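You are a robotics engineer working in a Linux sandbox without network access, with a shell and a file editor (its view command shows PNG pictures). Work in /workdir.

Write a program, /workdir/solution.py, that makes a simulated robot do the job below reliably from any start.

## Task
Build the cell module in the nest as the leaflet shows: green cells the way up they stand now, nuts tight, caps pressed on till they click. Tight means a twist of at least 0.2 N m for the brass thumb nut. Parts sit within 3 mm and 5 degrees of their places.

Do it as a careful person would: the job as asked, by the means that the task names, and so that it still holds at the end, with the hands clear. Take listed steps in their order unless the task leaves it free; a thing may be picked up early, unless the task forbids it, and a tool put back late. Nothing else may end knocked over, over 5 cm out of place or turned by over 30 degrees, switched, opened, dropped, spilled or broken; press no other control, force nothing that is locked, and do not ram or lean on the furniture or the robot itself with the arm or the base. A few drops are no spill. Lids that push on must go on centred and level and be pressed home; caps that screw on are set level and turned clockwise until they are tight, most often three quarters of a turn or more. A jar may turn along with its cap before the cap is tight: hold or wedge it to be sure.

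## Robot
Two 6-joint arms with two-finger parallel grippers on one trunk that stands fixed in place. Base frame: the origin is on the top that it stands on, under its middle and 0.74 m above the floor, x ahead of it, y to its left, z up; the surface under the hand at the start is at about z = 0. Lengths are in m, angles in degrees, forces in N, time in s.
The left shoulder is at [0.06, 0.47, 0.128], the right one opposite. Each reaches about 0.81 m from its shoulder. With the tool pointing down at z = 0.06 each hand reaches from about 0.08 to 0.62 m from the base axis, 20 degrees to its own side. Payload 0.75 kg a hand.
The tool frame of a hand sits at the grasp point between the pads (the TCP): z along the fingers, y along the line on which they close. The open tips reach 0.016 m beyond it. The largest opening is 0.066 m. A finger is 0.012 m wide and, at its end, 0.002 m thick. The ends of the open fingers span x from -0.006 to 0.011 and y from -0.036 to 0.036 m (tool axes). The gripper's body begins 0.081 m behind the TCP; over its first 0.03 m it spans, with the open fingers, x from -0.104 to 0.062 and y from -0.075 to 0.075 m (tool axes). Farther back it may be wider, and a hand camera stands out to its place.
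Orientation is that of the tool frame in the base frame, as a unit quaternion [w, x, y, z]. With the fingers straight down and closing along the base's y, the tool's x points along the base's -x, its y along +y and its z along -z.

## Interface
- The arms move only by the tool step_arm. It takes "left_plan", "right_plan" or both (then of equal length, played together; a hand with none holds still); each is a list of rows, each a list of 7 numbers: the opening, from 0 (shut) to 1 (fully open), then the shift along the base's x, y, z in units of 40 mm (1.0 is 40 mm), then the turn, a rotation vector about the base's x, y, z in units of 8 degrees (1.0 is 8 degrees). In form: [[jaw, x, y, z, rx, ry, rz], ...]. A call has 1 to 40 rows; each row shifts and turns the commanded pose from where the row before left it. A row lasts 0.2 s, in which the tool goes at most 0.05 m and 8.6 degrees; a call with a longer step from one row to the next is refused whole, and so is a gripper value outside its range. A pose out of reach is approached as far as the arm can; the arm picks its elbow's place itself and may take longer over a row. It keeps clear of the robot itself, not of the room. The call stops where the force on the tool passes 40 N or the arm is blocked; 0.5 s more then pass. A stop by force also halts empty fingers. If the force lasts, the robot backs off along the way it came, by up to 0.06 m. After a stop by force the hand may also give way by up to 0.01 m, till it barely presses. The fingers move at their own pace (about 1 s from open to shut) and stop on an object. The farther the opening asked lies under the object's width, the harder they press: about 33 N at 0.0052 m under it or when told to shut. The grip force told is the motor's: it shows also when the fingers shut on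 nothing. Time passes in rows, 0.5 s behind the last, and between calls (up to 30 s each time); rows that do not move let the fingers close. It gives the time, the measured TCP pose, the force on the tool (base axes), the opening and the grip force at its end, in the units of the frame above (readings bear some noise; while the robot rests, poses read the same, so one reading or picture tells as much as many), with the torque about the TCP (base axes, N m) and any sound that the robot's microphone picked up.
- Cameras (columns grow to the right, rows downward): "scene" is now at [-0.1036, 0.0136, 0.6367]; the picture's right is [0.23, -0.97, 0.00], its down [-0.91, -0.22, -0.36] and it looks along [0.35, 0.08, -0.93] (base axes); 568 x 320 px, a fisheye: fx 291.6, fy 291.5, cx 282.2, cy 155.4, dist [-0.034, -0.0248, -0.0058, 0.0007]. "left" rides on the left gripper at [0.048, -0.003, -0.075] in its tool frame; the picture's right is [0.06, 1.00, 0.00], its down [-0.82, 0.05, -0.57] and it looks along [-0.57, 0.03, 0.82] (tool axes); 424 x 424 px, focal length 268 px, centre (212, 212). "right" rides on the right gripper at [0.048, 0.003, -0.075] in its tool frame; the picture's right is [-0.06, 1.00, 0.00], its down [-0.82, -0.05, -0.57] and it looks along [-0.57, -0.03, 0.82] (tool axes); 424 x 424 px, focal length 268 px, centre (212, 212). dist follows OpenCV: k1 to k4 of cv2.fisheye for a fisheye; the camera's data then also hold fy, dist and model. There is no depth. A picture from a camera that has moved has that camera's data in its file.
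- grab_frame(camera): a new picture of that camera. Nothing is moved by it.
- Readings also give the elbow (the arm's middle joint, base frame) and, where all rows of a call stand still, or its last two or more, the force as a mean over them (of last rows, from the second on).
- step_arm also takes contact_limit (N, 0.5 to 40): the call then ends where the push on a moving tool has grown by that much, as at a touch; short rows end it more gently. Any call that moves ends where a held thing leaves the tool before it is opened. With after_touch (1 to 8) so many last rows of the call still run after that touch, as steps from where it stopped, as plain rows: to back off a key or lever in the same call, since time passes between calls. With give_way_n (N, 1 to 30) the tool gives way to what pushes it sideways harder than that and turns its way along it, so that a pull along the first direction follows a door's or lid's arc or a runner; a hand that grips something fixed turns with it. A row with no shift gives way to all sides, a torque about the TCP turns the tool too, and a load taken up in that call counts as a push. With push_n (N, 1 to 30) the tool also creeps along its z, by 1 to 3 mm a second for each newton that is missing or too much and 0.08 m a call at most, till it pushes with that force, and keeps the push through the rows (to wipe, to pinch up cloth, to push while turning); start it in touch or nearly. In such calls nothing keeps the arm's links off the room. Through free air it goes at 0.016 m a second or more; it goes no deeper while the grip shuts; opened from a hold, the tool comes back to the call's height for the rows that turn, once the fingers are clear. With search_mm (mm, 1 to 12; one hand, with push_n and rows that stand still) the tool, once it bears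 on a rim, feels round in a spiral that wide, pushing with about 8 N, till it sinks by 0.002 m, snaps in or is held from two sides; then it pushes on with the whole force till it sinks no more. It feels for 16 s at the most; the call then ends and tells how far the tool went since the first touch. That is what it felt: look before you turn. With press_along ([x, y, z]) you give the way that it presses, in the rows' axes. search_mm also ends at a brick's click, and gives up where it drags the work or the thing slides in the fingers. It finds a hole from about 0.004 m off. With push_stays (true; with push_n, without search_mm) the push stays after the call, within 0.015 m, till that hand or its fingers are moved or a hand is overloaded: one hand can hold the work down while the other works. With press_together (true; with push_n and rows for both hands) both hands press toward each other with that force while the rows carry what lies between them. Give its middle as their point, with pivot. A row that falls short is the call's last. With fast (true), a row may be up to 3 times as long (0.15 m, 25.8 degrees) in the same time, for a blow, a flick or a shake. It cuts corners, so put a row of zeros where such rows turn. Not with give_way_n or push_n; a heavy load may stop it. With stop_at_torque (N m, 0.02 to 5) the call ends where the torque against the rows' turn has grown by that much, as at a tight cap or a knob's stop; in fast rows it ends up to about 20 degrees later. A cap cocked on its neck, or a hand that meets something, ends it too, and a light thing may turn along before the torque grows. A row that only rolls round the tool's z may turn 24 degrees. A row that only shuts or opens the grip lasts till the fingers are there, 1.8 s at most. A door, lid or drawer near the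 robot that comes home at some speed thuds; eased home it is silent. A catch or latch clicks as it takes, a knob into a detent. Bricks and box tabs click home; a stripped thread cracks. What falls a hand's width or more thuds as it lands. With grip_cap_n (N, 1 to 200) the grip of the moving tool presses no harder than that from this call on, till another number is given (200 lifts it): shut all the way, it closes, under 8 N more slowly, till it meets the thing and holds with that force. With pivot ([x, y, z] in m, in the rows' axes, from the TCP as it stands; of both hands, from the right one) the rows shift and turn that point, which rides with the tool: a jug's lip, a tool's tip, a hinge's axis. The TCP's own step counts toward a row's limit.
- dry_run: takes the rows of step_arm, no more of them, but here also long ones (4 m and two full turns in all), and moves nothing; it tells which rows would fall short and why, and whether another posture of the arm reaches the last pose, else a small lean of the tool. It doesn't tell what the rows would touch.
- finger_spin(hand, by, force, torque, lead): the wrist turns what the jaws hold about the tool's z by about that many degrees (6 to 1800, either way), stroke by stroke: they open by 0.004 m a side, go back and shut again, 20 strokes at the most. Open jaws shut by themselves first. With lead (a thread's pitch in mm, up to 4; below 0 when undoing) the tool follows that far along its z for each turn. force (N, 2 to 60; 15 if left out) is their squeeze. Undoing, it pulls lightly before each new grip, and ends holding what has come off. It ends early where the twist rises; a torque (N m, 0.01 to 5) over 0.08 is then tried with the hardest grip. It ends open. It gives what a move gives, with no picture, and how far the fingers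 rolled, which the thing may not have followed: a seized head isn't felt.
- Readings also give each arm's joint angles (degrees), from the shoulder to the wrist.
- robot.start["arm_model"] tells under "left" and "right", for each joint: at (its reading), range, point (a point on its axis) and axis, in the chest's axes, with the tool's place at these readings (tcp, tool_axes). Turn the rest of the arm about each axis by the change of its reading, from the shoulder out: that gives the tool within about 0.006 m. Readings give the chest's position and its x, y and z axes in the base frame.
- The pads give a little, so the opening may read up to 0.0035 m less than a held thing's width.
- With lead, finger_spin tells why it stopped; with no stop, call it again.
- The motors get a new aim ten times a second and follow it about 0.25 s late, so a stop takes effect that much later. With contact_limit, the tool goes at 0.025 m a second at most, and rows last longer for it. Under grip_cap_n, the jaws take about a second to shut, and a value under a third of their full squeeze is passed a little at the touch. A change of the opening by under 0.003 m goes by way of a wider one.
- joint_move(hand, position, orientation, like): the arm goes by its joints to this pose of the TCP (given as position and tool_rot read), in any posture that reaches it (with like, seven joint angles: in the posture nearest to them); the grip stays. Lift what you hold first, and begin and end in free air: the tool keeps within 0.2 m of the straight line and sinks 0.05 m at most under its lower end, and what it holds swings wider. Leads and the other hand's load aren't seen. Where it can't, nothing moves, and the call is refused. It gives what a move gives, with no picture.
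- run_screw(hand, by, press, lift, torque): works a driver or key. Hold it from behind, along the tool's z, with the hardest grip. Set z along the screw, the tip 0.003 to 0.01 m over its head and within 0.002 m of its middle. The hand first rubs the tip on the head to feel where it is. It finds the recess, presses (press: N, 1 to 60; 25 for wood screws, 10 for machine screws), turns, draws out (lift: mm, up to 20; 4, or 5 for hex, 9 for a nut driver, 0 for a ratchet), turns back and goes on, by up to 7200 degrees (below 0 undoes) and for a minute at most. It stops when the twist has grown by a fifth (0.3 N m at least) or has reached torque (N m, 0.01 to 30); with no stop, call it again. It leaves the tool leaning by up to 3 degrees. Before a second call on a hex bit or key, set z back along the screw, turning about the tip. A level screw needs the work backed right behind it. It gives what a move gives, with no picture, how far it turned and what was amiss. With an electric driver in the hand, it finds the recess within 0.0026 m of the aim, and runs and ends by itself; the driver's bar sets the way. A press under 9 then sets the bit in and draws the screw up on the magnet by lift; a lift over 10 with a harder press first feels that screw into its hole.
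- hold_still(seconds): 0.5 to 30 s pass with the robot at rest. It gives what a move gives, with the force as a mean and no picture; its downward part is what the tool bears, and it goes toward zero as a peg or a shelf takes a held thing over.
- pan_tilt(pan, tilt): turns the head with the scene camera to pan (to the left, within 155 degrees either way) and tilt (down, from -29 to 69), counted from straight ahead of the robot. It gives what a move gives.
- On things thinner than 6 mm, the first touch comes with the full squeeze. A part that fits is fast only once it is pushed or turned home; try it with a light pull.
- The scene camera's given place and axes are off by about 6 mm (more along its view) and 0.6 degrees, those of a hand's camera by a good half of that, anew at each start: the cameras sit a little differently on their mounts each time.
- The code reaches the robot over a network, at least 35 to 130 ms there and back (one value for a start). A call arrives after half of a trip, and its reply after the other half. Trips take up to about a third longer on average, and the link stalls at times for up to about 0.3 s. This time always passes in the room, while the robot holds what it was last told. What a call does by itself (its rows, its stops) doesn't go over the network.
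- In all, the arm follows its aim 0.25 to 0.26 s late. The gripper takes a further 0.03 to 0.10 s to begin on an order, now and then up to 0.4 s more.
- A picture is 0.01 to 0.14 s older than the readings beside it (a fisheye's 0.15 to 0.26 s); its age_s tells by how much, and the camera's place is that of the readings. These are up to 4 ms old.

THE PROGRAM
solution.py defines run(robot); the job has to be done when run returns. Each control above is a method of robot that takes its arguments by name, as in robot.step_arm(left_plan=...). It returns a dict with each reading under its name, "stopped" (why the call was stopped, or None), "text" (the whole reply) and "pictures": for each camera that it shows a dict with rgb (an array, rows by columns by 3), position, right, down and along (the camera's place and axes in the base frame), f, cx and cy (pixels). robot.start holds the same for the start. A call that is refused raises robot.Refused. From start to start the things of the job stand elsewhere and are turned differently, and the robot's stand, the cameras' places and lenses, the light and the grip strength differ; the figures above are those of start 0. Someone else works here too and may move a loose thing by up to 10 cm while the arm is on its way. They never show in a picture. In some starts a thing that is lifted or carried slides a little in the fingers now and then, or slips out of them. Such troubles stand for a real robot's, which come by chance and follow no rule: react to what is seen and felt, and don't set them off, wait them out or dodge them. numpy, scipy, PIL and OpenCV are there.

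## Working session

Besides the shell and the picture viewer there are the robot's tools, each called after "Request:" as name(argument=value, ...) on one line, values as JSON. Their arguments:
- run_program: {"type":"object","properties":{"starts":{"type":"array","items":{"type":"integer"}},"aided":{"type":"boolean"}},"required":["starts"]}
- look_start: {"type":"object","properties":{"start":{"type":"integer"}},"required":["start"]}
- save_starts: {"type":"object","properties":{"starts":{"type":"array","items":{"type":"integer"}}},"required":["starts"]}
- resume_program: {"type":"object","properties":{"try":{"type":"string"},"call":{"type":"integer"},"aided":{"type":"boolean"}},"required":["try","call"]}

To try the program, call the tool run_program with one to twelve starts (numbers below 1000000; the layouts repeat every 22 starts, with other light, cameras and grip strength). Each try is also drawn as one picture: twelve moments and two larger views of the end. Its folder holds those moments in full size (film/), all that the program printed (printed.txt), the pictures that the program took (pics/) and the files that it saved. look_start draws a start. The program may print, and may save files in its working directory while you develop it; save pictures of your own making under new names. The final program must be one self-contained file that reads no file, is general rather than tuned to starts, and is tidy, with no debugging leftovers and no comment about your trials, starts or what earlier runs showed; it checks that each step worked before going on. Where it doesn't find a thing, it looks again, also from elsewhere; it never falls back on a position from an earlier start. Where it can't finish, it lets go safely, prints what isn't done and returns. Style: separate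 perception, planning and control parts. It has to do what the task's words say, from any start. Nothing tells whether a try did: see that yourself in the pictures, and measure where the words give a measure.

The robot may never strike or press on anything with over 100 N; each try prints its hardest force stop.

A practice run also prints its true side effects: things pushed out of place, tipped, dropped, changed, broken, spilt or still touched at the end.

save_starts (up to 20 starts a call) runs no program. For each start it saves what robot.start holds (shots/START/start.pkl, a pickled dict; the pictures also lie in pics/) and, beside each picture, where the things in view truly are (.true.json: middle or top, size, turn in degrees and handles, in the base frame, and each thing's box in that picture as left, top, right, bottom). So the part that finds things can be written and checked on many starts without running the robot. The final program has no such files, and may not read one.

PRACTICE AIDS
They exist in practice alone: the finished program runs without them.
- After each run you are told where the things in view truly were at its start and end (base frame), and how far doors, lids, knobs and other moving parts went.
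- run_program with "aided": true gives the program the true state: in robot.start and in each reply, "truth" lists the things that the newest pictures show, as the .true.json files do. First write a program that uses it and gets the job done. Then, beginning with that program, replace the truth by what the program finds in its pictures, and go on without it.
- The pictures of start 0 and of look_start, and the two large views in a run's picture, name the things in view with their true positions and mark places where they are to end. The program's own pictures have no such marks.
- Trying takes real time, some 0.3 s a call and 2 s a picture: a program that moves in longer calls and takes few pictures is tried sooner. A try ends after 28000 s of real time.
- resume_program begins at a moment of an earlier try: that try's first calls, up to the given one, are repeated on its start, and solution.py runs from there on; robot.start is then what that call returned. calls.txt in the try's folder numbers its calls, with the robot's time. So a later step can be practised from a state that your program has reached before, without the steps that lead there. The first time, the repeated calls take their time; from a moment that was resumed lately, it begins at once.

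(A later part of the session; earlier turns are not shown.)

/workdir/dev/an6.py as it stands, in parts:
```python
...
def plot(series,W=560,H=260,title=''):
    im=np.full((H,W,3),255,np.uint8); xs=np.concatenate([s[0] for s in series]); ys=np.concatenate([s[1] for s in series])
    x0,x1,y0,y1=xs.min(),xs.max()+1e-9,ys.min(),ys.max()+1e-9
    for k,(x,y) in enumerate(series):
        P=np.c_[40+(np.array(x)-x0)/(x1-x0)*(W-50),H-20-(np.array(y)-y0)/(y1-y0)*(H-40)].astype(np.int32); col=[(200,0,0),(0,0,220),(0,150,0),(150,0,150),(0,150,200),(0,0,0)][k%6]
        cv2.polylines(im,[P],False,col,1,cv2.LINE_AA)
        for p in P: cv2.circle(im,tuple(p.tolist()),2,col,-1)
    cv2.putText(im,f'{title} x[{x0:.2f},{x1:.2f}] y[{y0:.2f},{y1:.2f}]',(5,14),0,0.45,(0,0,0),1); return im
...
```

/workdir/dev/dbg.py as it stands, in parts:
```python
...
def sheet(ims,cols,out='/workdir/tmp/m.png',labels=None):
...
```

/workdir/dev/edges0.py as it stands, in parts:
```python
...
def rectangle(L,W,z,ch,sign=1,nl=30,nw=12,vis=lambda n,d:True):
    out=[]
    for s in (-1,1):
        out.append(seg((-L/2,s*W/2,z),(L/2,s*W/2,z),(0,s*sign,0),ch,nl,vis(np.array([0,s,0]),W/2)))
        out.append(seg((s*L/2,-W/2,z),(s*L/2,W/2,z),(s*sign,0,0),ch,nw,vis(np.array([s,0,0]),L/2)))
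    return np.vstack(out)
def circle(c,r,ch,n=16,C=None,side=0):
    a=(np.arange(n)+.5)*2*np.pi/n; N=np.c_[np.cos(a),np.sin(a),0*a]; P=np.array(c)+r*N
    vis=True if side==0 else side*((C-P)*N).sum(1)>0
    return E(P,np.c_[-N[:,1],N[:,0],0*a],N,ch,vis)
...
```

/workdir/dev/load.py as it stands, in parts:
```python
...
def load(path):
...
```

```bash
cd /workdir && cat src/30_views.py
```

```text
# ======================================================================================
# Perception: pictures, and fitting the edges of known shapes to them
# ======================================================================================

# By how many pixels an edge of each hue is seen too far out.
EDGE_BIAS = np.array([{"dark": -0.5, "green": -0.6, "blue": -0.9}.get(name, 0.0) for name in HUE_NAMES])
EDGE_NOISE = 0.35
VIEW_SPREAD = np.array([0.4, 0.4, 0.4, 0.1, 0.1, 0.1])



class Chart:
    """A grid of places on the bench; rows run along x and columns along y."""

    def __init__(self, low, high, step):
        self.low, self.high, self.step = np.array(low, float), np.array(high, float), step
        self.shape = tuple(int(count) + 1 for count in (self.high - self.low) // step)

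    def points(self, z):
        places = self.low + self.step * np.moveaxis(np.indices(self.shape), 0, -1)
        return np.dstack([places, np.full(self.shape, z)])


BENCH = Chart((-30, -560), (620, 580), 2.0)


def dark_spots(image):
    """How much darker each pixel is than a small ring all around it."""
    bright = image.max(2) + 0.15
    spots = np.zeros_like(bright)
    for radius in (3, 4.5, 7):
        around = np.zeros((17, 17), np.uint8)
        around[tuple((8 + radius * spokes(12)[:, :2]).round().astype(int).T)] = 1
        darkest, brightest = cv2.erode(bright, around), cv2.dilate(bright, around)
        spots = np.maximum(spots, (1 - bright / darkest) * ramp(darkest, 0.55, 0.7) * ramp(darkest / brightest, 0.6, 0.8))
    return cv2.GaussianBlur(cv2.dilate(ramp(spots, 0.05, 0.25), np.ones((2, 2))), (0, 0), 0.8)


def likeness(image, tint):
    """How much each pixel looks like a tint, from 0 to 1."""
    red, green, blue = np.moveaxis(image, -1, 0) + 0.03
    if tint == "spot":
        return dark_spots(image)
    if tint == "dark":
        return ramp(np.maximum(np.maximum(red, green), blue), 0.55, 0.4) * ramp(blue - red, 0.2, 0.12)
    if tint == "grey":
        return ramp(green, 0.45, 0.6) * ramp(np.abs(red - blue) / green, 0.3, 0.2)
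    if tint == "paper":
        return ramp(red, 1.1, 1.25)
    if tint == "blue":
        return ramp(blue / red, 1.3, 1.6) * ramp(blue, 0.2, 0.3)
    if tint == "cream":
        return ramp(red / blue, 1.04, 1.12) * ramp(red / blue, 1.5, 1.35) * ramp(green, 0.8, 1.0)
    if tint == "green":
        return ramp(green / blue, 1.25, 1.5) * ramp(green / red, 1.0, 1.1) * ramp(green, 0.2, 0.3)
    warm = ramp(red / blue, 1.35, 1.7) * ramp(red, 0.2, 0.3)
    yellowness = (green - blue) / np.maximum(red - blue, 1e-3)
    if tint == "brass":
        return warm * ramp(yellowness, 0.5, 0.6) * ramp(yellowness, 1.05, 0.95)
    if tint == "copper":
        return warm * ramp(yellowness, 0.14, 0.22) * ramp(yellowness, 0.6, 0.5)
    return warm * ramp(yellowness, 0.2, 0.12)


def camera_pose(picture):
    axes = Rotation.from_matrix(np.array([picture[k] for k in ("right", "down", "along")]).T)
    return frame(1000 * np.array(picture["position"]), axes.as_matrix())


def straightened(picture):
    """A picture as a pinhole camera would take it: colours, valid pixels, camera matrix."""
    rgb = picture["rgb"].astype(np.float32)
    matrix = np.array([[picture["f"], 0, picture["cx"] - 0.5],
                       [0, picture.get("fy", picture["f"]), picture["cy"] - 0.5], [0, 0, 1]])
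    if "dist" not in picture:
        return rgb, np.ones(rgb.shape[:2], bool), matrix
    wide = np.array([[picture["f"], 0, 380], [0, picture["f"], 220], [0, 0, 1]])
    maps = cv2.fisheye.initUndistortRectifyMap(matrix, np.array(picture["dist"], float), np.eye(3),
                                               wide, (760, 440), cv2.CV_32FC1)
    valid = cv2.remap(np.ones(rgb.shape[:2], np.float32), *maps, cv2.INTER_LINEAR) > 0.99
    return cv2.remap(rgb, *maps, cv2.INTER_CUBIC, borderMode=cv2.BORDER_REPLICATE), valid, wide


class View:
    """A picture, scaled so that the bench is (1, 1, 1), and the pose of its camera."""

    def __init__(self, picture, others, model=None, joints=None, opening=FULL_OPENING):
        rgb, self.valid, self.matrix = straightened(picture)
        self.image = cv2.GaussianBlur(np.maximum(rgb, 0), (0, 0), 0.7)
        self.size = np.array(self.image.shape[1::-1])
        self.model, self.joints, self.opening = model, joints, opening
        self.unsettled = camera_pose(picture)
        self.slack = np.zeros(6)
        self.others, self.tints = others, {}
        self.update()
        self.image /= self.bench_colour()

    def bench_colour(self):
        pixels = self.project(BENCH.points(0)[::3, ::3].reshape(-1, 3))
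        columns, rows = pixels[self.shows(pixels)].round().astype(int).T
        colours = self.image[rows, columns]
        grey = (colours.min(1) > 0.65 * colours.max(1)) & (colours.mean(1) > 60)
        return np.median(colours[grey], axis=0) if grey.sum() > 20 else np.float32(140)

    def update(self):
        """Takes over a new calibration or a new slack, the error of this one view."""
        if self.model is not None:
            self.unsettled = self.model.camera(self.joints)
        self.pose = nudged(self.unsettled, self.slack)
        self.eye = self.pose[:3, 3]
        self.clear = self.valid & ~self.silhouette(self.others, 2)
        if self.model is not None:
            self.tool = self.pose @ inverse(self.model.camera_in_tool())
            self.clear &= ~self.silhouette([Thing("fingers", fingers_shape(round(self.opening)), self.tool)], 3)

    def project(self, points):
        """Pixels of points in the base frame; those behind the camera fall far outside."""
        local = (points - self.eye) @ self.pose[:3, :3]
        flat = local[..., :2] / np.maximum(local[..., 2:], 1e-3)
        return np.clip(flat * self.matrix.diagonal()[:2] + self.matrix[:2, 2], -1e4, 1e4)

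    def lay(self, layer, chart, z):
        """A layer of this view, laid onto a chart at height z."""
        plane = np.array([[0, chart.step, chart.low[0]], [chart.step, 0, chart.low[1]], [0, 0, z], [0, 0, 1]])
        return cv2.warpPerspective(layer, self.matrix @ inverse(self.pose)[:3] @ plane, chart.shape[::-1],
                                   flags=cv2.INTER_LINEAR | cv2.WARP_INVERSE_MAP)

    def tinted(self, tint):
        if tint not in self.tints:
            self.tints[tint] = likeness(self.image, tint)
        return self.tints[tint]

    def bench_weight(self):
        """How much each pixel tells about the bench: steep and near sight lines count most."""
        pixels = np.dstack([*np.indices(self.size[::-1], np.float32)[::-1], np.ones(self.size[::-1], np.float32)])
        down = -unit(pixels @ (self.pose[:3, :3] @ np.linalg.inv(self.matrix)).T)[..., 2]
        return (self.clear * ramp(down, 0.3, 0.55) * down * 300 / self.eye[2]).astype(np.float32)

    def shows(self, pixels, border=4):
        """Whether the pixels lie in the picture and beside the hand's own fingers."""
        inside = ((pixels > border) & (pixels < self.size - 1 - border)).all(-1)
        columns, rows = np.moveaxis(np.where(inside[..., None], pixels, 0).round().astype(int), -1, 0)
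        return inside & self.clear[rows, columns]

    def silhouette(self, things, grow=0):
        mask = np.zeros(self.image.shape[:2], np.uint8)
        for thing in things:
            for solid in thing.shape.solids:
                corners = carry(thing.pose, solid.corners)
                depth = (corners - self.eye) @ self.pose[:3, 2]
                ahead, behind = depth > 10, depth <= 10
                share = (depth[ahead, None] - 10) / (depth[ahead, None] - depth[behind])
                cut = corners[ahead, None] + share[..., None] * (corners[behind] - corners[ahead, None])
                if ahead.any():
                    pixels = self.project(np.vstack([corners[ahead], cut.reshape(-1, 3)]))
                    hull = cv2.convexHull(np.round(8 * pixels).astype(np.int32))
                    cv2.fillConvexPoly(mask, hull, 1, shift=3)
        return cv2.dilate(mask, np.ones((2 * grow + 1,) * 2, np.uint8)) > 0

    def edges_in_sight(self, table, obstacles):
        """The edge samples that this view shows, with their pixels and outward normals."""
        table = facing_edges(table, self.eye)
        table = table[self.shows(self.project(table[:, POINT]))]
        table = table[~obstacles.hide(self.eye, table[:, POINT])]
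        across = np.cross(table[:, ALONG], table[:, POINT] - self.eye)
        across *= np.where(dot(across, table[:, OUT]) < 0, -1, 1)[:, None]
        return table, self.project(table[:, POINT]), unit((across @ self.pose[:3, :3])[:, :2])

    def find_edges(self, pixels, normals, hues, reach):
        """How far along its normal each edge truly lies, and how strong it is."""
        if not len(pixels):
            return np.zeros(0), np.zeros(0)
        steps = np.arange(-reach - 1, reach + 1.01, 0.5)
        line = pixels[:, None] + steps[:, None] * normals[:, None]
        sideways = normals[:, None, ::-1] * (-1, 1)
        colours = sum(cv2.remap(self.image, (line + k * sideways).astype(np.float32), None,
                                cv2.INTER_CUBIC, borderMode=cv2.BORDER_REPLICATE) for k in (-1, 0, 1))
        profile = np.einsum("nsc,nc->ns", colours, HUE_MIXES[hues]) / 3
        fall = profile[:, :-2] - profile[:, 2:]
        fall = np.where((hues == HUE_NAMES.index("either"))[:, None], np.abs(fall), fall)
        before, here, after, steps = fall[:, :-2], fall[:, 1:-1], fall[:, 2:], steps[2:-2]
        peaks = np.where((here >= before) & (here > after), np.maximum(here, 0), 0)
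        best = np.arange(len(pixels)), (peaks * np.exp(-0.8 * (steps / reach) ** 2)).argmax(1)
        curve = np.minimum(before[best] - 2 * here[best] + after[best], -1e-6)
        fine = np.clip(0.25 * (before[best] - after[best]) / curve, -0.25, 0.25)
        return steps[best[1]] + fine - EDGE_BIAS[hues], peaks[best]


class Guess:
    """What is known of a thing's pose before a fit: a spread along and about three axes."""

    def __init__(self, thing, spread, axes=None):
        self.thing, self.pose = thing, thing.pose
        axes = np.kron(np.eye(2), np.eye(3) if axes is None else axes)
        self.weight = axes @ np.diag(np.asarray(spread, float) ** -2) @ axes.T

    def pull(self):
        return self.weight @ step_between(self.thing.pose, self.pose)


def sliding(thing, spread=10.0, yaw=10.0):
    """The thing keeps its height and its tilt."""
    return Guess(thing, (spread, spread, 0.02, 0.01, 0.01, yaw))


def floating(thing, spread=10.0, angle=20.0):
    return Guess(thing, [spread] * 3 + [angle] * 3)


class Matches:
    """The edges of some things in one view: how far off they are, and how that changes
    when a thing or the view is nudged."""

    def __init__(self, view, things, table, obstacles, reach):
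        table, pixels, normals = view.edges_in_sight(table, obstacles)
        self.owners = table[:, OWNER].astype(int)
        self.misses, strengths = view.find_edges(pixels, normals, table[:, HUE].astype(int), reach)
        self.weights = (ramp(strengths, 0.012, 0.07) / (EDGE_NOISE * reach) ** 2
                        / (1 + (self.misses / (0.3 * reach)) ** 2) ** 2)
        self.met = ramp(strengths, 0.012, 0.03) * ramp(np.abs(self.misses), 1.3, 0.5)
        points = table[:, POINT]
        slopes = dot(view.project(points + 0.01 * np.eye(3)[:, None]) - pixels, normals).T / 0.01
        origins = np.array([thing.pose[:3, 3] for thing in things])[self.owners]
        self.of_thing = np.hstack([slopes, np.radians(np.cross(points - origins, slopes))])
        self.of_view = -np.hstack([slopes, np.radians(np.cross(points - view.eye, slopes))])


def all_matches(views, things, scene, reach):
    table, obstacles = edge_table(things), Obstacles(scene)
    return [Matches(view, things, table, obstacles, reach) for view in views]


def agreement(views, things, scene):
    """For each thing the share of its edges that the views confirm, and how many they show."""
    met, seen = np.zeros(len(things)), np.zeros(len(things))
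    for matches in all_matches(views, things, scene, 2):
        met += np.bincount(matches.owners, matches.met, len(things))
        seen += np.bincount(matches.owners, minlength=len(things))
    return met / np.maximum(seen, 1), seen


def fit(views, guesses, scene, reaches):
    """Moves each guessed thing until its edges meet those in the views. The scene hides what
    lies behind it, and each reach (pixels) is one round."""
    things = [guess.thing for guess in guesses]
    for reach in reaches:
        normal = np.array([guess.weight for guess in guesses])
        gradient = np.array([guess.pull() for guess in guesses])
        for matches in all_matches(views, things, scene, reach):
            weights = (np.arange(len(things))[:, None] == matches.owners) * matches.weights
            weighted = weights[:, None] * matches.of_thing.T
            normal += weighted @ matches.of_thing
            gradient += weighted @ matches.misses
        for thing, step in zip(things, np.linalg.solve(normal, gradient[..., None])[..., 0]):
            thing.pose = nudged(thing.pose, step)


def adjust(views, guesses, scene, reaches, models=(), view_spread=VIEW_SPREAD):
    """Like fit, but the views and the given arm models move along with the things."""
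    things = [guess.thing for guess in guesses]
    count = len(ArmModel.ERROR_SPREAD)
    view_at, model_at = 6 * len(things), 6 * (len(things) + len(views))
    for reach in reaches:
        normal = block_diag(*(guess.weight for guess in guesses), *(np.diag(view_spread ** -2.0) for _ in views),
                            *(np.diag(model.ERROR_SPREAD ** -2) for model in models))
        gradient = np.concatenate([*(guess.pull() for guess in guesses),
                                   *(-view.slack / view_spread ** 2 for view in views),
                                   *(-model.errors / model.ERROR_SPREAD ** 2 for model in models)])
        for number, (view, matches) in enumerate(zip(views, all_matches(views, things, scene, reach))):
            rows = np.zeros((len(matches.owners), len(gradient)))
            np.put_along_axis(rows, 6 * matches.owners[:, None] + np.arange(6), matches.of_thing, 1)
            rows[:, view_at + 6 * number:][:, :6] = matches.of_view
            if view.model in models:
                effects = matches.of_view @ view.model.effects(view.joints)
                rows[:, model_at + count * models.index(view.model):][:, :count] = effects
            used = np.flatnonzero(rows.any(0))
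            weighted = rows[:, used] * matches.weights[:, None]
            normal[np.ix_(used, used)] += weighted.T @ rows[:, used]
            gradient[used] += weighted.T @ matches.misses
        step = np.linalg.solve(normal, gradient)
        for number, thing in enumerate(things):
            thing.pose = nudged(thing.pose, step[6 * number:][:6])
        for number, model in enumerate(models):
            model.errors = model.errors + step[model_at + count * number:][:count]
        for number, view in enumerate(views):
            view.slack = view.slack + step[view_at + 6 * number:][:6]
            view.update()
```

```bash
cd /workdir && cat src/35_finding.py src/50_control.py dev/x_servo.py dev/rec.py dev/x_sv.py
```

```text
# ======================================================================================
# Perception: finding the things on the bench
# ======================================================================================


def oblong(long, wide, yaw, reach, step):
    """A mask of a rectangle on a grid."""
    steps = step * np.arange(-math.ceil(reach / step), math.ceil(reach / step) + 1)
    local = np.stack(np.meshgrid(steps, steps, indexing="ij"), axis=-1) @ turn(Z * yaw)[:2, :2]
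    return np.prod(ramp(np.array([long, wide]) / 2 - np.abs(local), -step / 2, step / 2), axis=-1)


def peaks(scores, chart, least, apart):
    """The peaks in a stack of score maps, best first: score, map number, x and y."""
    best, found = scores.max(0), []
    places = chart.points(0)[..., :2]
    while best.max() > least and len(found) < 40:
        row, column = np.unravel_index(best.argmax(), best.shape)
        found.append((best[row, column], scores[:, row, column].argmax(), *places[row, column]))
        cv2.circle(best, (int(column), int(row)), round(apart / chart.step), 0, -1)
    return found


class Finder:
    """Lays several views over a part of the bench and proposes poses of things there."""

    def __init__(self, views, area=BENCH):
        self.views, self.fine, self.coarse = views, area, Chart(area.low, area.high, 4.0)
        self.weights = [view.bench_weight() for view in views]

    def overheads(self, tint, heights, chart, hidden=()):
        """For each height, the share of the views that show the tint at each place."""
        layers = []
        for view, weight in zip(self.views, self.weights):
            weight = weight * ~view.silhouette([*STANDS, *hidden], 1)
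            layers.append(np.dstack([weight * view.tinted(tint), weight]).astype(np.float32))
        sums = np.array([sum(view.lay(layer, chart, z) for view, layer in zip(self.views, layers))
                         for z in heights])
        return sums[..., 0] / (sums[..., 1] + 0.15)

    def oblongs(self, tint, z, size, yaws, least, hidden=(), border=None, band=10.0):
        """Poses of rectangles that have the tint (or whose border has), unlike their surroundings."""
        chart = self.coarse
        overhead, scores = self.overheads(tint, [z], chart, hidden)[0], []
        reach = math.hypot(*size) / 2 + 1.5 * band
        for yaw in yaws:
            inside = oblong(*size, yaw, reach, chart.step)
            around = oblong(*np.add(size, 2 * band), yaw, reach, chart.step) - inside
            if border:
                hollow = oblong(*np.subtract(size, 2 * border), yaw, reach, chart.step)
                inside, around = inside - hollow, around + hollow
            kernel = (inside / inside.sum() - around / around.sum()).astype(np.float32)
            scores.append(cv2.filter2D(overhead, -1, kernel, borderType=cv2.BORDER_REPLICATE))
        return [level(x, y, 0, yaws[turned]) for _, turned, x, y in peaks(np.array(scores), chart, least, size[1])[:6]]

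    def lumps(self, tint, heights, radius, least, hidden=()):
        """The middles of small lumps of a tint."""
        chart = self.fine if radius < 5 else self.coarse
        scores = np.array([cv2.GaussianBlur(overhead, (0, 0), 0.5 * radius / chart.step)
                           for overhead in self.overheads(tint, heights, chart, hidden)])
        return [np.array([x, y, heights[k]]) for _, k, x, y in peaks(scores, chart, least, 2 * radius + 3)]

    def columns(self, tint, heights, least, hidden=()):
        """The feet of upright columns of a tint."""
        scores = cv2.GaussianBlur(self.overheads(tint, heights, self.coarse, hidden).mean(0), (0, 0), 1.0)
        return [np.array([x, y, 0.0]) for _, _, x, y in peaks(scores[None], self.coarse, least, 17)]


def about_middle(name, middle, axes):
    return frame(middle - axes @ SHAPES[name].centre, axes)


def on_its_side(yaw):
    return turn(Z * yaw) @ turn(Y * 90)


def bar_poses(stud_hole, pin_hole):
    """The poses of a bar with its holes at these points."""
    along = unit(stud_hole - pin_hole)
    across = unit(np.cross(Z, along))
    flat = np.column_stack([along, across, np.cross(along, across)])
    middle = np.array([(BAR_STUD_X + BAR_PIN_X) / 2, 0, BAR_TOP - 1])
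    return [frame((stud_hole + pin_hole) / 2, flat @ turn(X * roll)) @ frame(-middle)
            for roll in (0, -35, 35, -70, 70, -105, 105, 180)]


def proposals(finder, name, known):
    """Where a thing may be: a list of places, each a list of the poses that it may have there."""
    def hiding(*names):
        return [thing for thing in known if thing.name in ("leaflet", *names)]

    if name in FIXTURES:
        tint, z, size, options = {"nest": ("cream", NEST_TOP, (212, 80), {"border": 10}),
                                  "rest": ("blue", 6, (250, 90), {}), "rack": ("dark", 15, (178, 136), {}),
                                  "leaflet": ("paper", 0, (420, 32), {"band": 20})}[name]
        poses = finder.oblongs(tint, z, size, np.arange(-120, -59, 3.0), 0.12, **options)
        return [[pose @ frame(-16 * Y * (name == "leaflet"))] for pose in poses]
    if name in ("carrier", "plate"):
        poses = finder.oblongs("dark", SHAPES[name].centre[2], (CARRIER_LONG, CARRIER_WIDE),
                               np.arange(0, 180, 4.0), 0.3, hiding("rack", "carrier", "plate"))
        return [[pose] for pose in poses]
    if name == "cell":
        upright = finder.columns("green", (15, 33, 43, 53), 0.25, hiding("cell"))
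        lying = [(pose, z) for z in (9, 24) for pose in
                 finder.oblongs("green", z, (62, 16), np.arange(0, 180, 15.0), 0.4, hiding("cell"), band=5)]
        return [[frame(foot)] for foot in upright] + [
            [about_middle(name, pose[:3, 3] + Z * z, on_its_side(yaw_of(pose[:3, 0]) + end)) for end in (0, 180)]
            for pose, z in lying]
    if name.endswith("bar"):
        spots = finder.lumps("spot", np.arange(2, 40, 2.5), 1.5, 0.12, hiding("cell", "nut"))
        pairs = [(a, b) for number, a in enumerate(spots) for b in spots[:number]
                 if abs(length(a - b) - (BAR_STUD_X - BAR_PIN_X)) < 4]
        places = [bar_poses(a, b) + bar_poses(b, a) for a, b in pairs[:6]]
        if name == "copper bar":
            for z in (5, 17):
                for pose in finder.oblongs("copper", z, (88, 18), np.arange(0, 180, 10.0), 0.3, hiding(), band=6)[:1]:
                    a, b = carry(pose, [(36, 0, z), (-36, 0, z)])
                    places.append(bar_poses(a, b) + bar_poses(b, a))
        return places
    tint, radius = {"nut": ("brass", NUT_RADIUS), "red cap": ("red", CAP_RADIUS), "black cap": ("dark", CAP_RADIUS)}[name]
    middles = finder.lumps(tint, np.arange(7, 44, 4.0), radius, 0.4, hiding("rack", "carrier", "plate") if tint == "dark" else hiding())
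    ways_up = [np.eye(3), *(on_its_side(yaw) for yaw in range(0, 180, 30))]
    return [[about_middle(name, middle, axes) for axes in ways_up] for middle in middles[:8]]


def nearest_views(views, point, count=7):
    showing = [view for view in views if view.shows(view.project(point))]
    return sorted(showing, key=lambda view: length(view.eye - point))[:count]


def filling(views, thing, tint, points, obstacles):
    """How well the views show a tint at some points of a thing."""
    points, values = carry(thing.pose, points), [[0.5]]
    for view in views:
        pixels = view.project(points)
        columns, rows = pixels[view.shows(pixels) & ~obstacles.hide(view.eye, points)].round().astype(int).T
        values.append(view.tinted(tint)[rows, columns])
    return np.concatenate(values).mean()


def credibility(views, things, scene):
    """How well the views bear out each of the things, from 0 to 1."""
    obstacles = Obstacles(scene)
    shares, seen = agreement(views, things, scene)
    scores = shares * seen / (seen + 10)
    for number, thing in enumerate(things):
        body = thing.shape.solids[0]
        inside = np.vstack([body.centre + share * (body.corners - body.centre) for share in (0.3, 0.7)])
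        scores[number] *= ramp(filling(views, thing, thing.shape.tint, inside, obstacles), 0, 0.7)
        if thing.name == "aluminium bar":
            holes = [(x, 0, BAR_TOP) for x in (BAR_STUD_X, BAR_PIN_X)]
            scores[number] *= ramp(min(filling(views, thing, "spot", [hole], obstacles) for hole in holes), -0.2, 0.6)
    return scores


def plausible(thing, scene):
    """Whether a thing is neither sunk into the bench nor inside another. Cells fit into holes."""
    others = [other for other in scene if thing.name != "cell" or other.name not in ("rack", "carrier", "plate")]
    return (thing.corners[:, 2].min() > -5
            and Obstacles(others).gaps(carry(thing.pose, thing.shape.centres)).min() > -1.5)


def best_fit(views, name, poses, scene):
    """Fits a thing from several poses; gives the best credibility and the thing as it fits there."""
    things = [make(name, pose) for pose in poses]
    views = nearest_views(views, things[0].centre)
    if things[0].shape.radii[0] > 60:
        fit(views, [sliding(thing) for thing in things], scene, (24, 16, 10, 6))
    guesses = [sliding(thing) if name in FIXTURES else floating(thing, 4, 15) for thing in things]
    fit(views, guesses, scene, (7, 5, 3, 2, 2))
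    scores = credibility(views, things, scene) * [plausible(thing, scene) for thing in things]
    scores *= [1 - 0.15 * ramp(thing.tilt, 30, 150) for thing in things]
    return scores.max(), things[scores.argmax()]


def recognise(finder, name, known):
    """The things of a name that the views show besides the known ones, best first."""
    fits = [best_fit(finder.views, name, poses, known) for poses in proposals(finder, name, known)]
    found = []
    for score, thing in sorted(fits, key=lambda entry: -entry[0]):
        thing.score = score
        if plausible(thing, found):
            found.append(thing)
    return found


# ======================================================================================
# Control: the arms
# ======================================================================================

ROW_SHIFT, ROW_TURN = 40.0, 8.0


class Arm:
    """One arm. Its poses are true tool poses; `aim` is the nominal pose last commanded."""

    def __init__(self, rig, hand):
        self.rig, self.hand, self.model = rig, hand, ArmModel(hand)
        self.read(rig.robot.start)
        self.aim = self.model.nominal(self.joints)
        self.model.mount = inverse(self.aim) @ camera_pose(rig.robot.start["pictures"][hand])
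        self.jaw = 1.0

    def read(self, reply):
        """Takes the readings; the joint angles are sharpened with the finer tool position."""
        joints = np.delete(reply[self.hand + "_joint angles"], 2)
        axes = Rotation.from_quat(np.roll(reply[self.hand + "_tool_rot"], -1)).as_matrix()
        tool = frame(1000 * np.array(reply[self.hand + "_position"]), axes)
        weights = np.array([10, 10, 10, 30, 30, 30.0])
        rows = np.vstack([self.model.jacobian(joints) * weights[:, None], 35 * np.eye(6)])
        misses = np.append(step_between(self.model.nominal(joints), tool) * weights, np.zeros(6))
        self.joints = joints + np.linalg.lstsq(rows, misses, rcond=None)[0]
        self.opening = 1000 * reply[self.hand + "_width"]
        self.force = np.array(reply[self.hand + "_wrist_force"])

    @property
    def pose(self):
        return self.model.tool(self.joints)

    def swing(self, joints):
        """Goes by the joints to these readings."""
        target = self.model.nominal(joints)
        quaternion = np.roll(Rotation.from_matrix(target[:3, :3]).as_quat(), 1)
        reply = self.rig.call("joint_move", hand=self.hand, position=(target[:3, 3] / 1000).tolist(),
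                              orientation=quaternion.tolist(), like=np.insert(joints, 2, 0).tolist())
        self.aim = target
        return reply

    def run(self, aims, **options):
        """One row for each nominal pose."""
        rows = []
        for aim in aims:
            step = step_between(self.aim, aim)
            rows.append([self.jaw, *(step[:3] / ROW_SHIFT).tolist(), *(step[3:] / ROW_TURN).tolist()])
            self.aim = aim
        return self.rig.call("step_arm", **{self.hand + "_plan": rows}, **options)

    def wait(self, rows=2, **options):
        return self.run([self.aim] * rows, **options)

    def look(self):
        picture = self.rig.robot.grab_frame(camera=self.hand)["pictures"][self.hand]
        return View(picture, self.rig.bodies(self), self.model, self.joints, self.opening)


class Rig:
    """The robot: both arms and the head."""

    def __init__(self, robot):
        self.robot = robot
        self.arms = {hand: Arm(self, hand) for hand in HANDS}

    def call(self, control, **arguments):
        reply = getattr(self.robot, control)(**arguments)
        for arm in self.arms.values():
            arm.read(reply)
        return reply

    def look(self):
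        return View(self.robot.grab_frame(camera="scene")["pictures"]["scene"], self.bodies())

    def bodies(self, but=None):
        return [part for arm in self.arms.values() if arm is not but
                for part in arm.model.body(arm.joints, arm.opening)]


H=np.array([0.2,0.85,0.42,0.2,0.35,0.25])
LOG=[]
def step(arm,target,rows,gain,tag):
    q0=arm.joints.copy(); lead=arm.cmd-q0; e=target-q0; s=np.sign(e)*(np.abs(e)>0.03)
    new=np.where(s!=0,s*np.maximum(s*lead,gain*H),lead)
    u=np.arange(1,rows+1)/rows; u=u*u*(3-2*u)
    cmds=[q0+e*k+new for k in u]
    arm.run([arm.model.nominal(c) for c in cmds]); arm.cmd=cmds[-1]
    LOG.append((tag,arm.hand,q0,lead,target,arm.cmd.copy(),arm.joints.copy()))
    return step_between(arm.model.nominal(target),arm.model.nominal(arm.joints))
def run(robot):
    robot=Recorder(robot); rig=Rig(robot); rng=np.random.default_rng(0)
    for arm in rig.arms.values(): arm.swing(arm.model.joints(frame((260,arm.model.side*470,260),tool_axes(0))))
    for arm in rig.arms.values():
        s=arm.model.side
        for n,(x,y,h,p) in enumerate([(250,100,-90,0),(280,-100,-90,30),(200,0,-90,10),(150,250,0,0),(400,300,-40,0),(260,-40,-90,20)]):
            P=lambda dz,d=0: arm.model.joints(frame(np.array((x,s*y,135.+dz))+d,tool_axes(s*h,p)))
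            arm.swing(P(70)); arm.cmd=P(70)
            out=[]
            for dz,rows in ((30,3),(15,2),(8,2),(4,2),(2,2),(2,2),(2,2),(-4,3),(-16,4)):
                out.append(step(arm,P(dz),rows,0.8,'down')[:3])
            print(arm.hand[0],n,' '.join('%.1f,%.1f,%.1f'%tuple(o) for o in out))
            for k in range(3):
                d=rng.normal(0,1.5,3)
                out=[step(arm,P(-16,d),2,0.8,'fine')[:3] for _ in range(4)]
            a=arm.joints.copy(); arm.wait(5); LOG.append(('wait',arm.hand,a,arm.cmd-a,a,arm.cmd.copy(),arm.joints.copy()))
            step(arm,P(70),5,0.8,'up')
        arm.swing(arm.model.joints(frame((260,arm.model.side*470,260),tool_axes(0))))
    pickle.dump(LOG,open('log.pkl','wb'))
import pickle, time, os, traceback
np.set_printoptions(precision=2, suppress=True, linewidth=200)
def _strip(r):
    r = dict(r)
    if 'pictures' in r:
        r['pictures'] = {c: {**{k: v for k, v in p.items() if k != 'rgb'}, 'png': cv2.imencode('.png', p['rgb'])[1].tobytes()} for c, p in r['pictures'].items()}
    return r
class Recorder:
    def __init__(s, robot):
        s._r = robot; s.start = robot.start; s.Refused = robot.Refused; s._f = open('rec.pkl', 'wb'); s.n = 0; s.last = robot.start; s.truth = robot.start.get('truth')
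        s._put(('start', {}, _strip(robot.start)))
    def _put(s, x): pickle.dump(x, s._f); s._f.flush()
    def __getattr__(s, name):
        def f(**kw):
            try: r = getattr(s._r, name)(**kw)
            except s.Refused as e: s._put((name, kw, str(e))); raise
            s.n += 1; s._put((name, kw, _strip(r)))
            if 'clock' in r: s.last = r
            if r.get('truth'): s.truth = r['truth']
            return r
        return f
SURVEY=[(220,120,270,0,-30,0),(240,200,190,-35,5,25),(340,160,160,-70,25,-20),(260,130,200,-95,10,20),(140,200,220,-90,-30,0),(220,360,270,-120,-30,0),(380,280,270,-170,-30,0),(380,40,270,-170,-30,0),(460,200,270,90,-30,0),(380,440,270,150,-30,0)]
def park(arm):
    arm.swing(arm.model.joints(frame((260,arm.model.side*470,260),tool_axes(0))))
def survey(robot):
    robot=Recorder(robot); rig=Rig(robot)
    for arm in rig.arms.values(): park(arm)
    rig.call('pan_tilt',pan=0,tilt=62); rig.call('hold_still',seconds=0.5)
    sv=rig.look()
    for arm in rig.arms.values():
        s=arm.model.side
        for x,y,z,h,p,r in SURVEY:
            T=frame((x,s*y,z),tool_axes(s*h,p,s*r))
            r=arm.swing(arm.model.joints(T))
            if r['stopped']: print(r['stopped'])
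            arm.wait(1); arm.look()
        park(arm)
    return robot,rig
```

```bash
cd /workdir && cat dev/load.py dev/dbg.py dev/f2.py dev/par.sh; ls runs; ls runs/011_start6; cat runs/011_start6/printed.txt | head -40
```

```text
from dbg import *
import glob
def records(path):
    out=[]
    with open(path+'/rec.pkl','rb') as f:
        while True:
            try: n,k,r=pickle.load(f)
            except EOFError: break
            if isinstance(r,dict):
                for p in r.get('pictures',{}).values(): p['rgb']=cv2.imdecode(np.frombuffer(p.pop('png'),np.uint8),1)
            out.append((n,k,r))
    return out
class Dummy: pass
def survey_dir(s): return glob.glob('/workdir/runs/00[89]_start%d'%s)[0]
def load(path):
    if isinstance(path,int): path=survey_dir(path)
    rec=records(path); d=Dummy(); d.start=rec[0][2]; rig=Rig(d); views=[]; truth=[]
    for n,k,r in rec:
        if not isinstance(r,dict): continue
        for t in r.get('truth') or []:
            truth=[u for u in truth if not(u['name']==t['name'] and ('green' not in t['name'] or np.hypot(*np.subtract(u['centre'],t['centre'])[:2])<0.008))]+[t]
        if n=='grab_frame':
            c=k['camera']; p=r['pictures'][c]
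            if c=='scene': v=View(p,rig.bodies())
            else: a=rig.arms[c]; v=View(p,rig.bodies(a),a.model,a.joints,a.opening)
            v.cam=c; v.rgb=p['rgb']; v.arm_joints={h:a.joints for h,a in rig.arms.items()}; views.append(v)
        elif 'clock' in r:
            for a in rig.arms.values(): a.read(r)
    return rig,views,truth
def loadcal(s):
    rig,views,truth=load(s)
    fx,err=pickle.load(open('/workdir/tmp/cal%d.pkl'%s,'rb'))
    for h,a in rig.arms.items(): a.model.errors=err[h]
    for v in views: v.update()
    return rig,views,truth,{k:make(k,p) for k,p in fx.items()}
def quickcal(rig,views,fx):
    things=list(fx.values()); rest=fx['rest']; alld=[]
    for hand,arm in rig.arms.items():
        hv=[v for v in views[:21] if v.cam==hand]
        order=[v for v in hv if len(v.edges_in_sight(edge_table([rest]),Obstacles([]))[1])>25]
        adjust(order,[sliding(rest,.1,.1)],[],(60,50,40,30,20,15,10,7,5,3),models=[arm.model]); alld+=order
    r=adjust(alld,[sliding(t,5,1) for t in things],things,(4,3,3,2,2),models=[a.model for a in rig.arms.values()])
    for v in views: v.update()
    return r
def onplane(v,o,a,b,ar,br,S=4,grid=10,g=0.6,lab=20):
    """picture on plane o+a*u+b*w, u in ar (to the right), w in br (downwards)"""
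    n,m=int((ar[1]-ar[0])*S),int((br[1]-br[0])*S); o2=o+a*ar[0]+b*br[0]
    H=v.matrix@inverse(v.pose)[:3]@np.array([[*a/S,0],[*b/S,0],[*o2,1]]).T
    im=cv2.warpPerspective(bgr(v,g),H,(n,m),flags=cv2.INTER_CUBIC|cv2.WARP_INVERSE_MAP); ov=im.copy()
    for u in range(int(np.ceil(ar[0]/grid)*grid),int(ar[1]),grid):
        x=int(round((u-ar[0])*S)); cv2.line(ov,(x,0),(x,m),(0,255,255) if u else (0,0,255),1)
        if u%lab==0: cv2.putText(im,str(u),(x+1,m-3),0,.35,(0,0,255),1)
    for w in range(int(np.ceil(br[0]/grid)*grid),int(br[1]),grid):
        y=int(round((w-br[0])*S)); cv2.line(ov,(0,y),(n,y),(0,255,255) if w else (0,0,255),1)
        if w%lab==0: cv2.putText(im,str(w),(1,y-1),0,.35,(0,0,255),1)
    return cv2.addWeighted(im,.75,ov,.25,0)
import sys; sys.path.insert(0,'/workdir/dev')
from sol import *
import pickle,time
np.set_printoptions(precision=2,suppress=True,linewidth=200)
def bgr(v,g=0.8): return (np.clip(v.image[...,::-1]*0.62,0,1)**g*255).astype(np.uint8)
def overlay(v,things,scene=(),S=2,g=0.8,rot=True,mask=True,reach=2.5):
    im=cv2.resize(bgr(v,g),None,fx=S,fy=S,interpolation=cv2.INTER_CUBIC)
    if mask:
        c,_=cv2.findContours(cv2.resize((~v.clear).astype(np.uint8),None,fx=S,fy=S,interpolation=cv2.INTER_NEAREST),cv2.RETR_LIST,cv2.CHAIN_APPROX_SIMPLE); cv2.drawContours(im,c,-1,(255,255,0),1)
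    if things:
        t,px,n=v.edges_in_sight(edge_table(things),Obstacles([*things,*scene])); m,s=v.find_edges(px,n,t[:,HUE].astype(int),reach)
        for p,a,b in zip(px,m,s): cv2.circle(im,tuple(np.round((p+.5)*S-.5).astype(int).tolist()),1,(255,0,255) if abs(a)<1 and b>.02 else (0,0,255),-1)
    return im[::-1,::-1].copy() if rot and v.model else im
def sheet(ims,cols,out='/workdir/tmp/m.png',labels=None):
    H=max(i.shape[0] for i in ims); W=max(i.shape[1] for i in ims)
    ims=[cv2.cvtColor(i,cv2.COLOR_GRAY2BGR) if i.ndim==2 else i for i in ims]
    ims=[cv2.copyMakeBorder(i,0,H-i.shape[0],0,W-i.shape[1],0) for i in ims]
    if labels is not None:
        for i,l in zip(ims,labels): cv2.putText(i,str(l),(4,14),0,0.5,(0,255,255),1)
    while len(ims)%cols: ims.append(np.zeros_like(ims[0]))
    cv2.imwrite(out,np.vstack([np.hstack(ims[i:i+cols]) for i in range(0,len(ims),cols)]))

def zoom(v,things,scene=(),half=60,size=240,g=0.7,P=None,dots=True):
    P=things[0].centre if P is None else P
    c=v.project(P); d=(P-v.eye)@v.pose[:3,2]; s=size/2/(half*v.matrix[0,0]/d); sg=-1 if v.model else 1
    M=np.array([[sg*s,0,size/2-sg*s*c[0]],[0,sg*s,size/2-sg*s*c[1]]])
    im=bgr(v,g); im[~v.clear]=im[~v.clear]//2+np.uint8([40,20,0]); im=cv2.warpAffine(im,M,(size,size),flags=cv2.INTER_CUBIC)
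    if things and dots:
        t,px,n=v.edges_in_sight(edge_table(things),Obstacles([*things,*scene])); m,st=v.find_edges(px,n,t[:,HUE].astype(int),2)
        for p,a,b in zip(px@M[:,:2].T+M[:,2],m,st): cv2.circle(im,tuple(np.round(p).astype(int).tolist()),1,(255,0,255) if abs(a)<.9 and b>.02 else (0,0,255),-1)
    return im
from load import *
TN={'carrier':'carrier','plate':'plate','cell':'green','copper bar':'copper','aluminium bar':'alumin'}
for s in map(int,sys.argv[1:]):
    rig,views,truth,fx=loadcal(s); t=time.time()
    known=[*STANDS,*fx.values()]; hv=views[1:]
    F=Finder(hv); out=[]
    r=fx['rest'].pose[:3,3]
    for name,n in (('leaflet',1),('rack',1),('carrier',1),('plate',1),('cell',12),('nut',2),('red cap',1),('copper bar',1),('aluminium bar',1),('black cap',1)):
        t0=time.time()
        f=recognise(Finder(views,Chart(r[:2]+(60,-400),r[:2]+(260,400),2)) if name=='leaflet' else F,name,known); known+=f[:n]
        sc=[x.score for x in f]; txt='%s %.2f|%.2f'%(name[:5],sc[min(n,len(sc))-1] if sc else 0,sc[n] if len(sc)>n else 0)
        if len(f)<n: txt+=' FEW%d'%len(f)
        if name=='leaflet' and f: txt+=' %s'%(f[0].pose[:2,3]-fx['nest'].pose[:2,3]).round()
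        if name in TN and f:
            T=np.array([u['centre'] for u in truth if TN[name] in u['name']])*1000
            c=np.array([carry(x.pose,(x.shape.corners.min(0)+x.shape.corners.max(0))/2) for x in f[:n]])
            e=length(c[:,None]-T).min(1).max()
            if e>7: txt+=' ERR%.0f'%e
        if name.endswith(('bar','cap')) and f: txt+=' t%.0f'%f[0].tilt
        out.append(txt)
    print(s,'%.0fs'%(time.time()-t),'; '.join(out),flush=True)
    pickle.dump([(k.name,k.pose) for k in known[3:]],open('../tmp/found%d.pkl'%s,'wb'))
#!/bin/bash
export OMP_NUM_THREADS=1 OPENBLAS_NUM_THREADS=1
python $1 0 1 2 3 4 5 6 7 8 9 > ../tmp/o1 2>&1 & python $1 10 11 12 13 14 15 16 17 18 19 > ../tmp/o2 2>&1; wait; cat ../tmp/o1 ../tmp/o2
002_start1
003_start0
004_start14
004_start5
004_start6
005_start4
005_start9
007_start27
007_start5
008_start0
008_start1
008_start10
008_start11
008_start2
008_start3
008_start4
008_start5
008_start6
008_start7
008_start8
008_start9
009_start12
009_start13
009_start14
009_start15
009_start16
009_start17
009_start18
009_start19
010_start12
010_start6
011_start12
011_start6
calls.txt
film
film.png
log.pkl
pics
printed.txt
rec.pkl
solution.py
l 0 -0.2,1.2,-8.3 0.2,-0.2,-4.7 -1.2,1.3,-3.1 -1.2,0.7,-2.0 0.1,-0.7,-6.2 -0.0,1.0,-6.1 0.8,-1.0,-2.3 -0.2,0.6,1.2 0.4,1.8,-8.4
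l 1 -1.2,0.7,-14.0 -1.0,0.8,-8.8 -0.2,1.1,-0.5 0.5,0.7,-13.3 0.6,0.8,-12.6 -0.1,0.6,-9.3 -1.4,2.3,-0.6 -0.9,1.0,-16.8 -0.1,1.7,-14.0
l 2 0.1,1.0,-3.1 -1.0,0.3,0.3 -1.1,1.3,-11.5 0.8,2.0,-6.6 -0.9,2.5,-7.8 -1.0,1.1,-2.6 -0.3,1.5,1.0 -0.4,2.7,-10.8 -2.1,1.7,-5.0
l 3 -0.7,1.8,-6.2 -1.1,1.7,-2.2 -0.9,1.3,-5.8 1.2,0.5,-1.4 -1.6,1.3,-1.9 -0.7,1.5,-1.2 0.4,0.9,-3.1 -1.5,1.2,-2.1 -0.3,2.5,-5.1
l 4 -0.5,0.9,-7.0 -0.9,0.3,-2.5 -0.7,1.0,-7.3 -2.1,0.3,-6.3 -1.0,0.3,-3.2 0.1,0.3,-0.8 -0.8,0.3,1.8 -2.1,0.3,-8.2 -2.6,0.7,-3.6
l 5 1.1,2.2,-5.3 -0.4,1.3,-2.6 -0.2,0.2,-12.8 0.2,2.0,-8.8 -0.7,1.9,-9.5 -0.2,0.3,-2.1 0.5,0.8,1.8 -1.2,1.1,-13.3 -1.0,1.6,-9.6
r 0 -0.5,-0.2,-8.1 -0.5,-0.5,-7.0 -0.2,-1.4,-4.6 -1.2,-1.9,-1.7 -0.1,0.1,-7.9 -0.7,-1.0,-6.6 -0.0,0.3,-0.6 0.4,-1.8,-8.0 -0.6,-0.8,-3.8
r 1 -2.2,-1.2,-19.5 -1.2,-2.1,-6.5 -0.1,-1.4,-3.5 -1.1,-2.0,-14.9 -0.5,-1.7,-9.4 -0.2,0.8,-6.0 -0.4,-0.4,-4.3 -0.6,-2.3,-2.1 -1.9,-2.3,-14.2
r 2 -0.5,-0.8,-1.0 -0.1,0.1,-10.3 -0.4,-2.1,-9.1 -0.1,-1.7,-6.5 -0.8,-0.5,-2.2 0.3,0.2,1.1 -0.6,-1.8,-11.4 -1.0,-2.0,-9.3 -0.7,-0.9,-4.1
r 3 1.2,-1.6,-4.5 -1.4,-1.0,-1.7 -0.5,-1.2,-4.6 0.8,-1.8,-2.7 -0.4,-0.4,0.1 -0.1,-0.1,-3.8 -0.9,-1.1,-1.7 -0.9,-2.0,-4.5 -0.2,-1.3,-4.4
r 4 -0.3,-1.3,-7.9 -0.5,-1.1,-1.8 -0.8,-0.1,-1.8 -1.2,0.3,-8.7 0.1,-0.8,-6.7 -0.6,-1.3,-1.7 0.6,0.2,0.5 -0.6,-0.9,-8.6 -1.5,0.0,-3.8
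r 5 0.7,-0.6,-5.6 -0.7,0.0,-2.9 0.1,-1.5,-3.5 -1.0,-2.1,-12.4 -0.7,-2.0,-9.1 -0.3,1.4,-4.5 -1.1,-1.4,-3.8 0.2,-1.7,0.0 -0.8,-1.7,-12.6
```

View /workdir/start0/pics/000_scene.png

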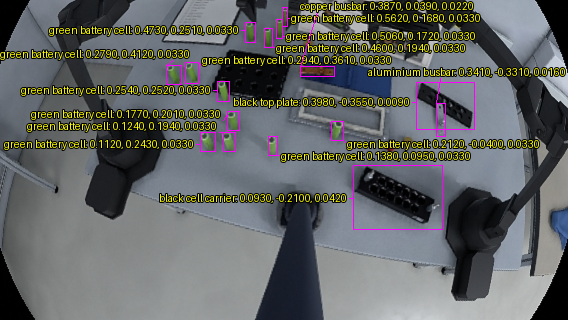

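```bash
cd /workdir/dev && cat > s1.py <<'E'
from dbg import *
import matplotlib; matplotlib.use('Agg'); import matplotlib.pyplot as plt
fig,ax=plt.subplots(4,6,figsize=(20,12))
for a,(s,h) in enumerate([(6,'left'),(6,'right'),(12,'left'),(12,'right')]):
    L=[e for e in pickle.load(open('../runs/011_start%d/log.pkl'%s,'rb')) if e[1]==h]
    for j in range(6):
        for tag,c in (('down','r'),('fine','b'),('wait','g'),('up','k')):
            E=[e for e in L if e[0]==tag]
            mv=[e[6][j]-e[2][j] for e in E]; ld=[e[5][j]-e[6][j] for e in E]
            ax[a,j].plot(mv,ld,c+'.',ms=4)
        ax[a,j].set_xlim(-3,3); ax[a,j].grid(); ax[a,j].set_title('%d %s q%d lead vs move'%(s,h,j+1))
plt.tight_layout(); plt.savefig('../tmp/m.png',dpi=70)
E
python s1.py 2>&1 | tail -3
```

```text
    import matplotlib; matplotlib.use('Agg'); import matplotlib.pyplot as plt
    ^^^^^^^^^^^^^^^^^
ModuleNotFoundError: No module named 'matplotlib'
```

```bash
cd /workdir/dev && cat >> dbg.py <<'E'
def plot(series,xr,yr,title='',size=(300,220),lines=False):
    W,H=size; im=np.full((H,W,3),255,np.uint8)
    P=lambda x,y:(int(round((x-xr[0])/(xr[1]-xr[0])*(W-1))),int(round((yr[1]-y)/(yr[1]-yr[0])*(H-1))))
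    def ticks(r):
        s=10**np.floor(np.log10((r[1]-r[0])/2.5)); s*= 1 if (r[1]-r[0])/s<=8 else 2 if (r[1]-r[0])/s<=16 else 5
        return np.arange(np.ceil(r[0]/s),np.floor(r[1]/s)+1)*s
    for x in ticks(xr): cv2.line(im,P(x,yr[0]),P(x,yr[1]),(120,)*3 if abs(x)<1e-9 else (220,)*3); cv2.putText(im,'%g'%round(x,4),(P(x,0)[0]+1,H-2),0,.33,(0,0,0))
    for y in ticks(yr): cv2.line(im,P(xr[0],y),P(xr[1],y),(120,)*3 if abs(y)<1e-9 else (220,)*3); cv2.putText(im,'%g'%round(y,4),(1,P(0,y)[1]-1),0,.33,(0,0,0))
    C={'r':(0,0,255),'b':(255,0,0),'g':(0,160,0),'k':(0,0,0),'m':(255,0,255),'c':(200,200,0)}
    for x,y,c in series:
        pts=[P(a,b) for a,b in zip(x,y)]
        for p in pts: cv2.circle(im,p,1 if lines else 2,C[c],-1)
        if lines: cv2.polylines(im,[np.int32(pts)],False,C[c])
    cv2.putText(im,title,(40,12),0,.42,(0,0,0)); cv2.rectangle(im,(0,0),(W-1,H-1),(0,0,0)); return im
E
cat > s1.py <<'E'
from dbg import *
ims=[]
for a,(s,h) in enumerate([(6,'left'),(6,'right'),(12,'left'),(12,'right')]):
    L=[e for e in pickle.load(open('../runs/011_start%d/log.pkl'%s,'rb')) if e[1]==h]
    for j in range(6):
        S=[]
        for tag,c in (('down','r'),('fine','b'),('wait','g'),('up','k')):
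            E=[e for e in L if e[0]==tag]
            S.append(([e[6][j]-e[2][j] for e in E],[e[5][j]-e[6][j] for e in E],c))
        ims.append(plot(S,(-3,3),(-1.5,1.5) if j in(1,2) else (-.8,.8),'%d %s q%d lead v move'%(s,h,j+1),(260,220)))
sheet(ims,6)
E
python s1.py 2>&1 | tail -3
```

```text
(no output)
```

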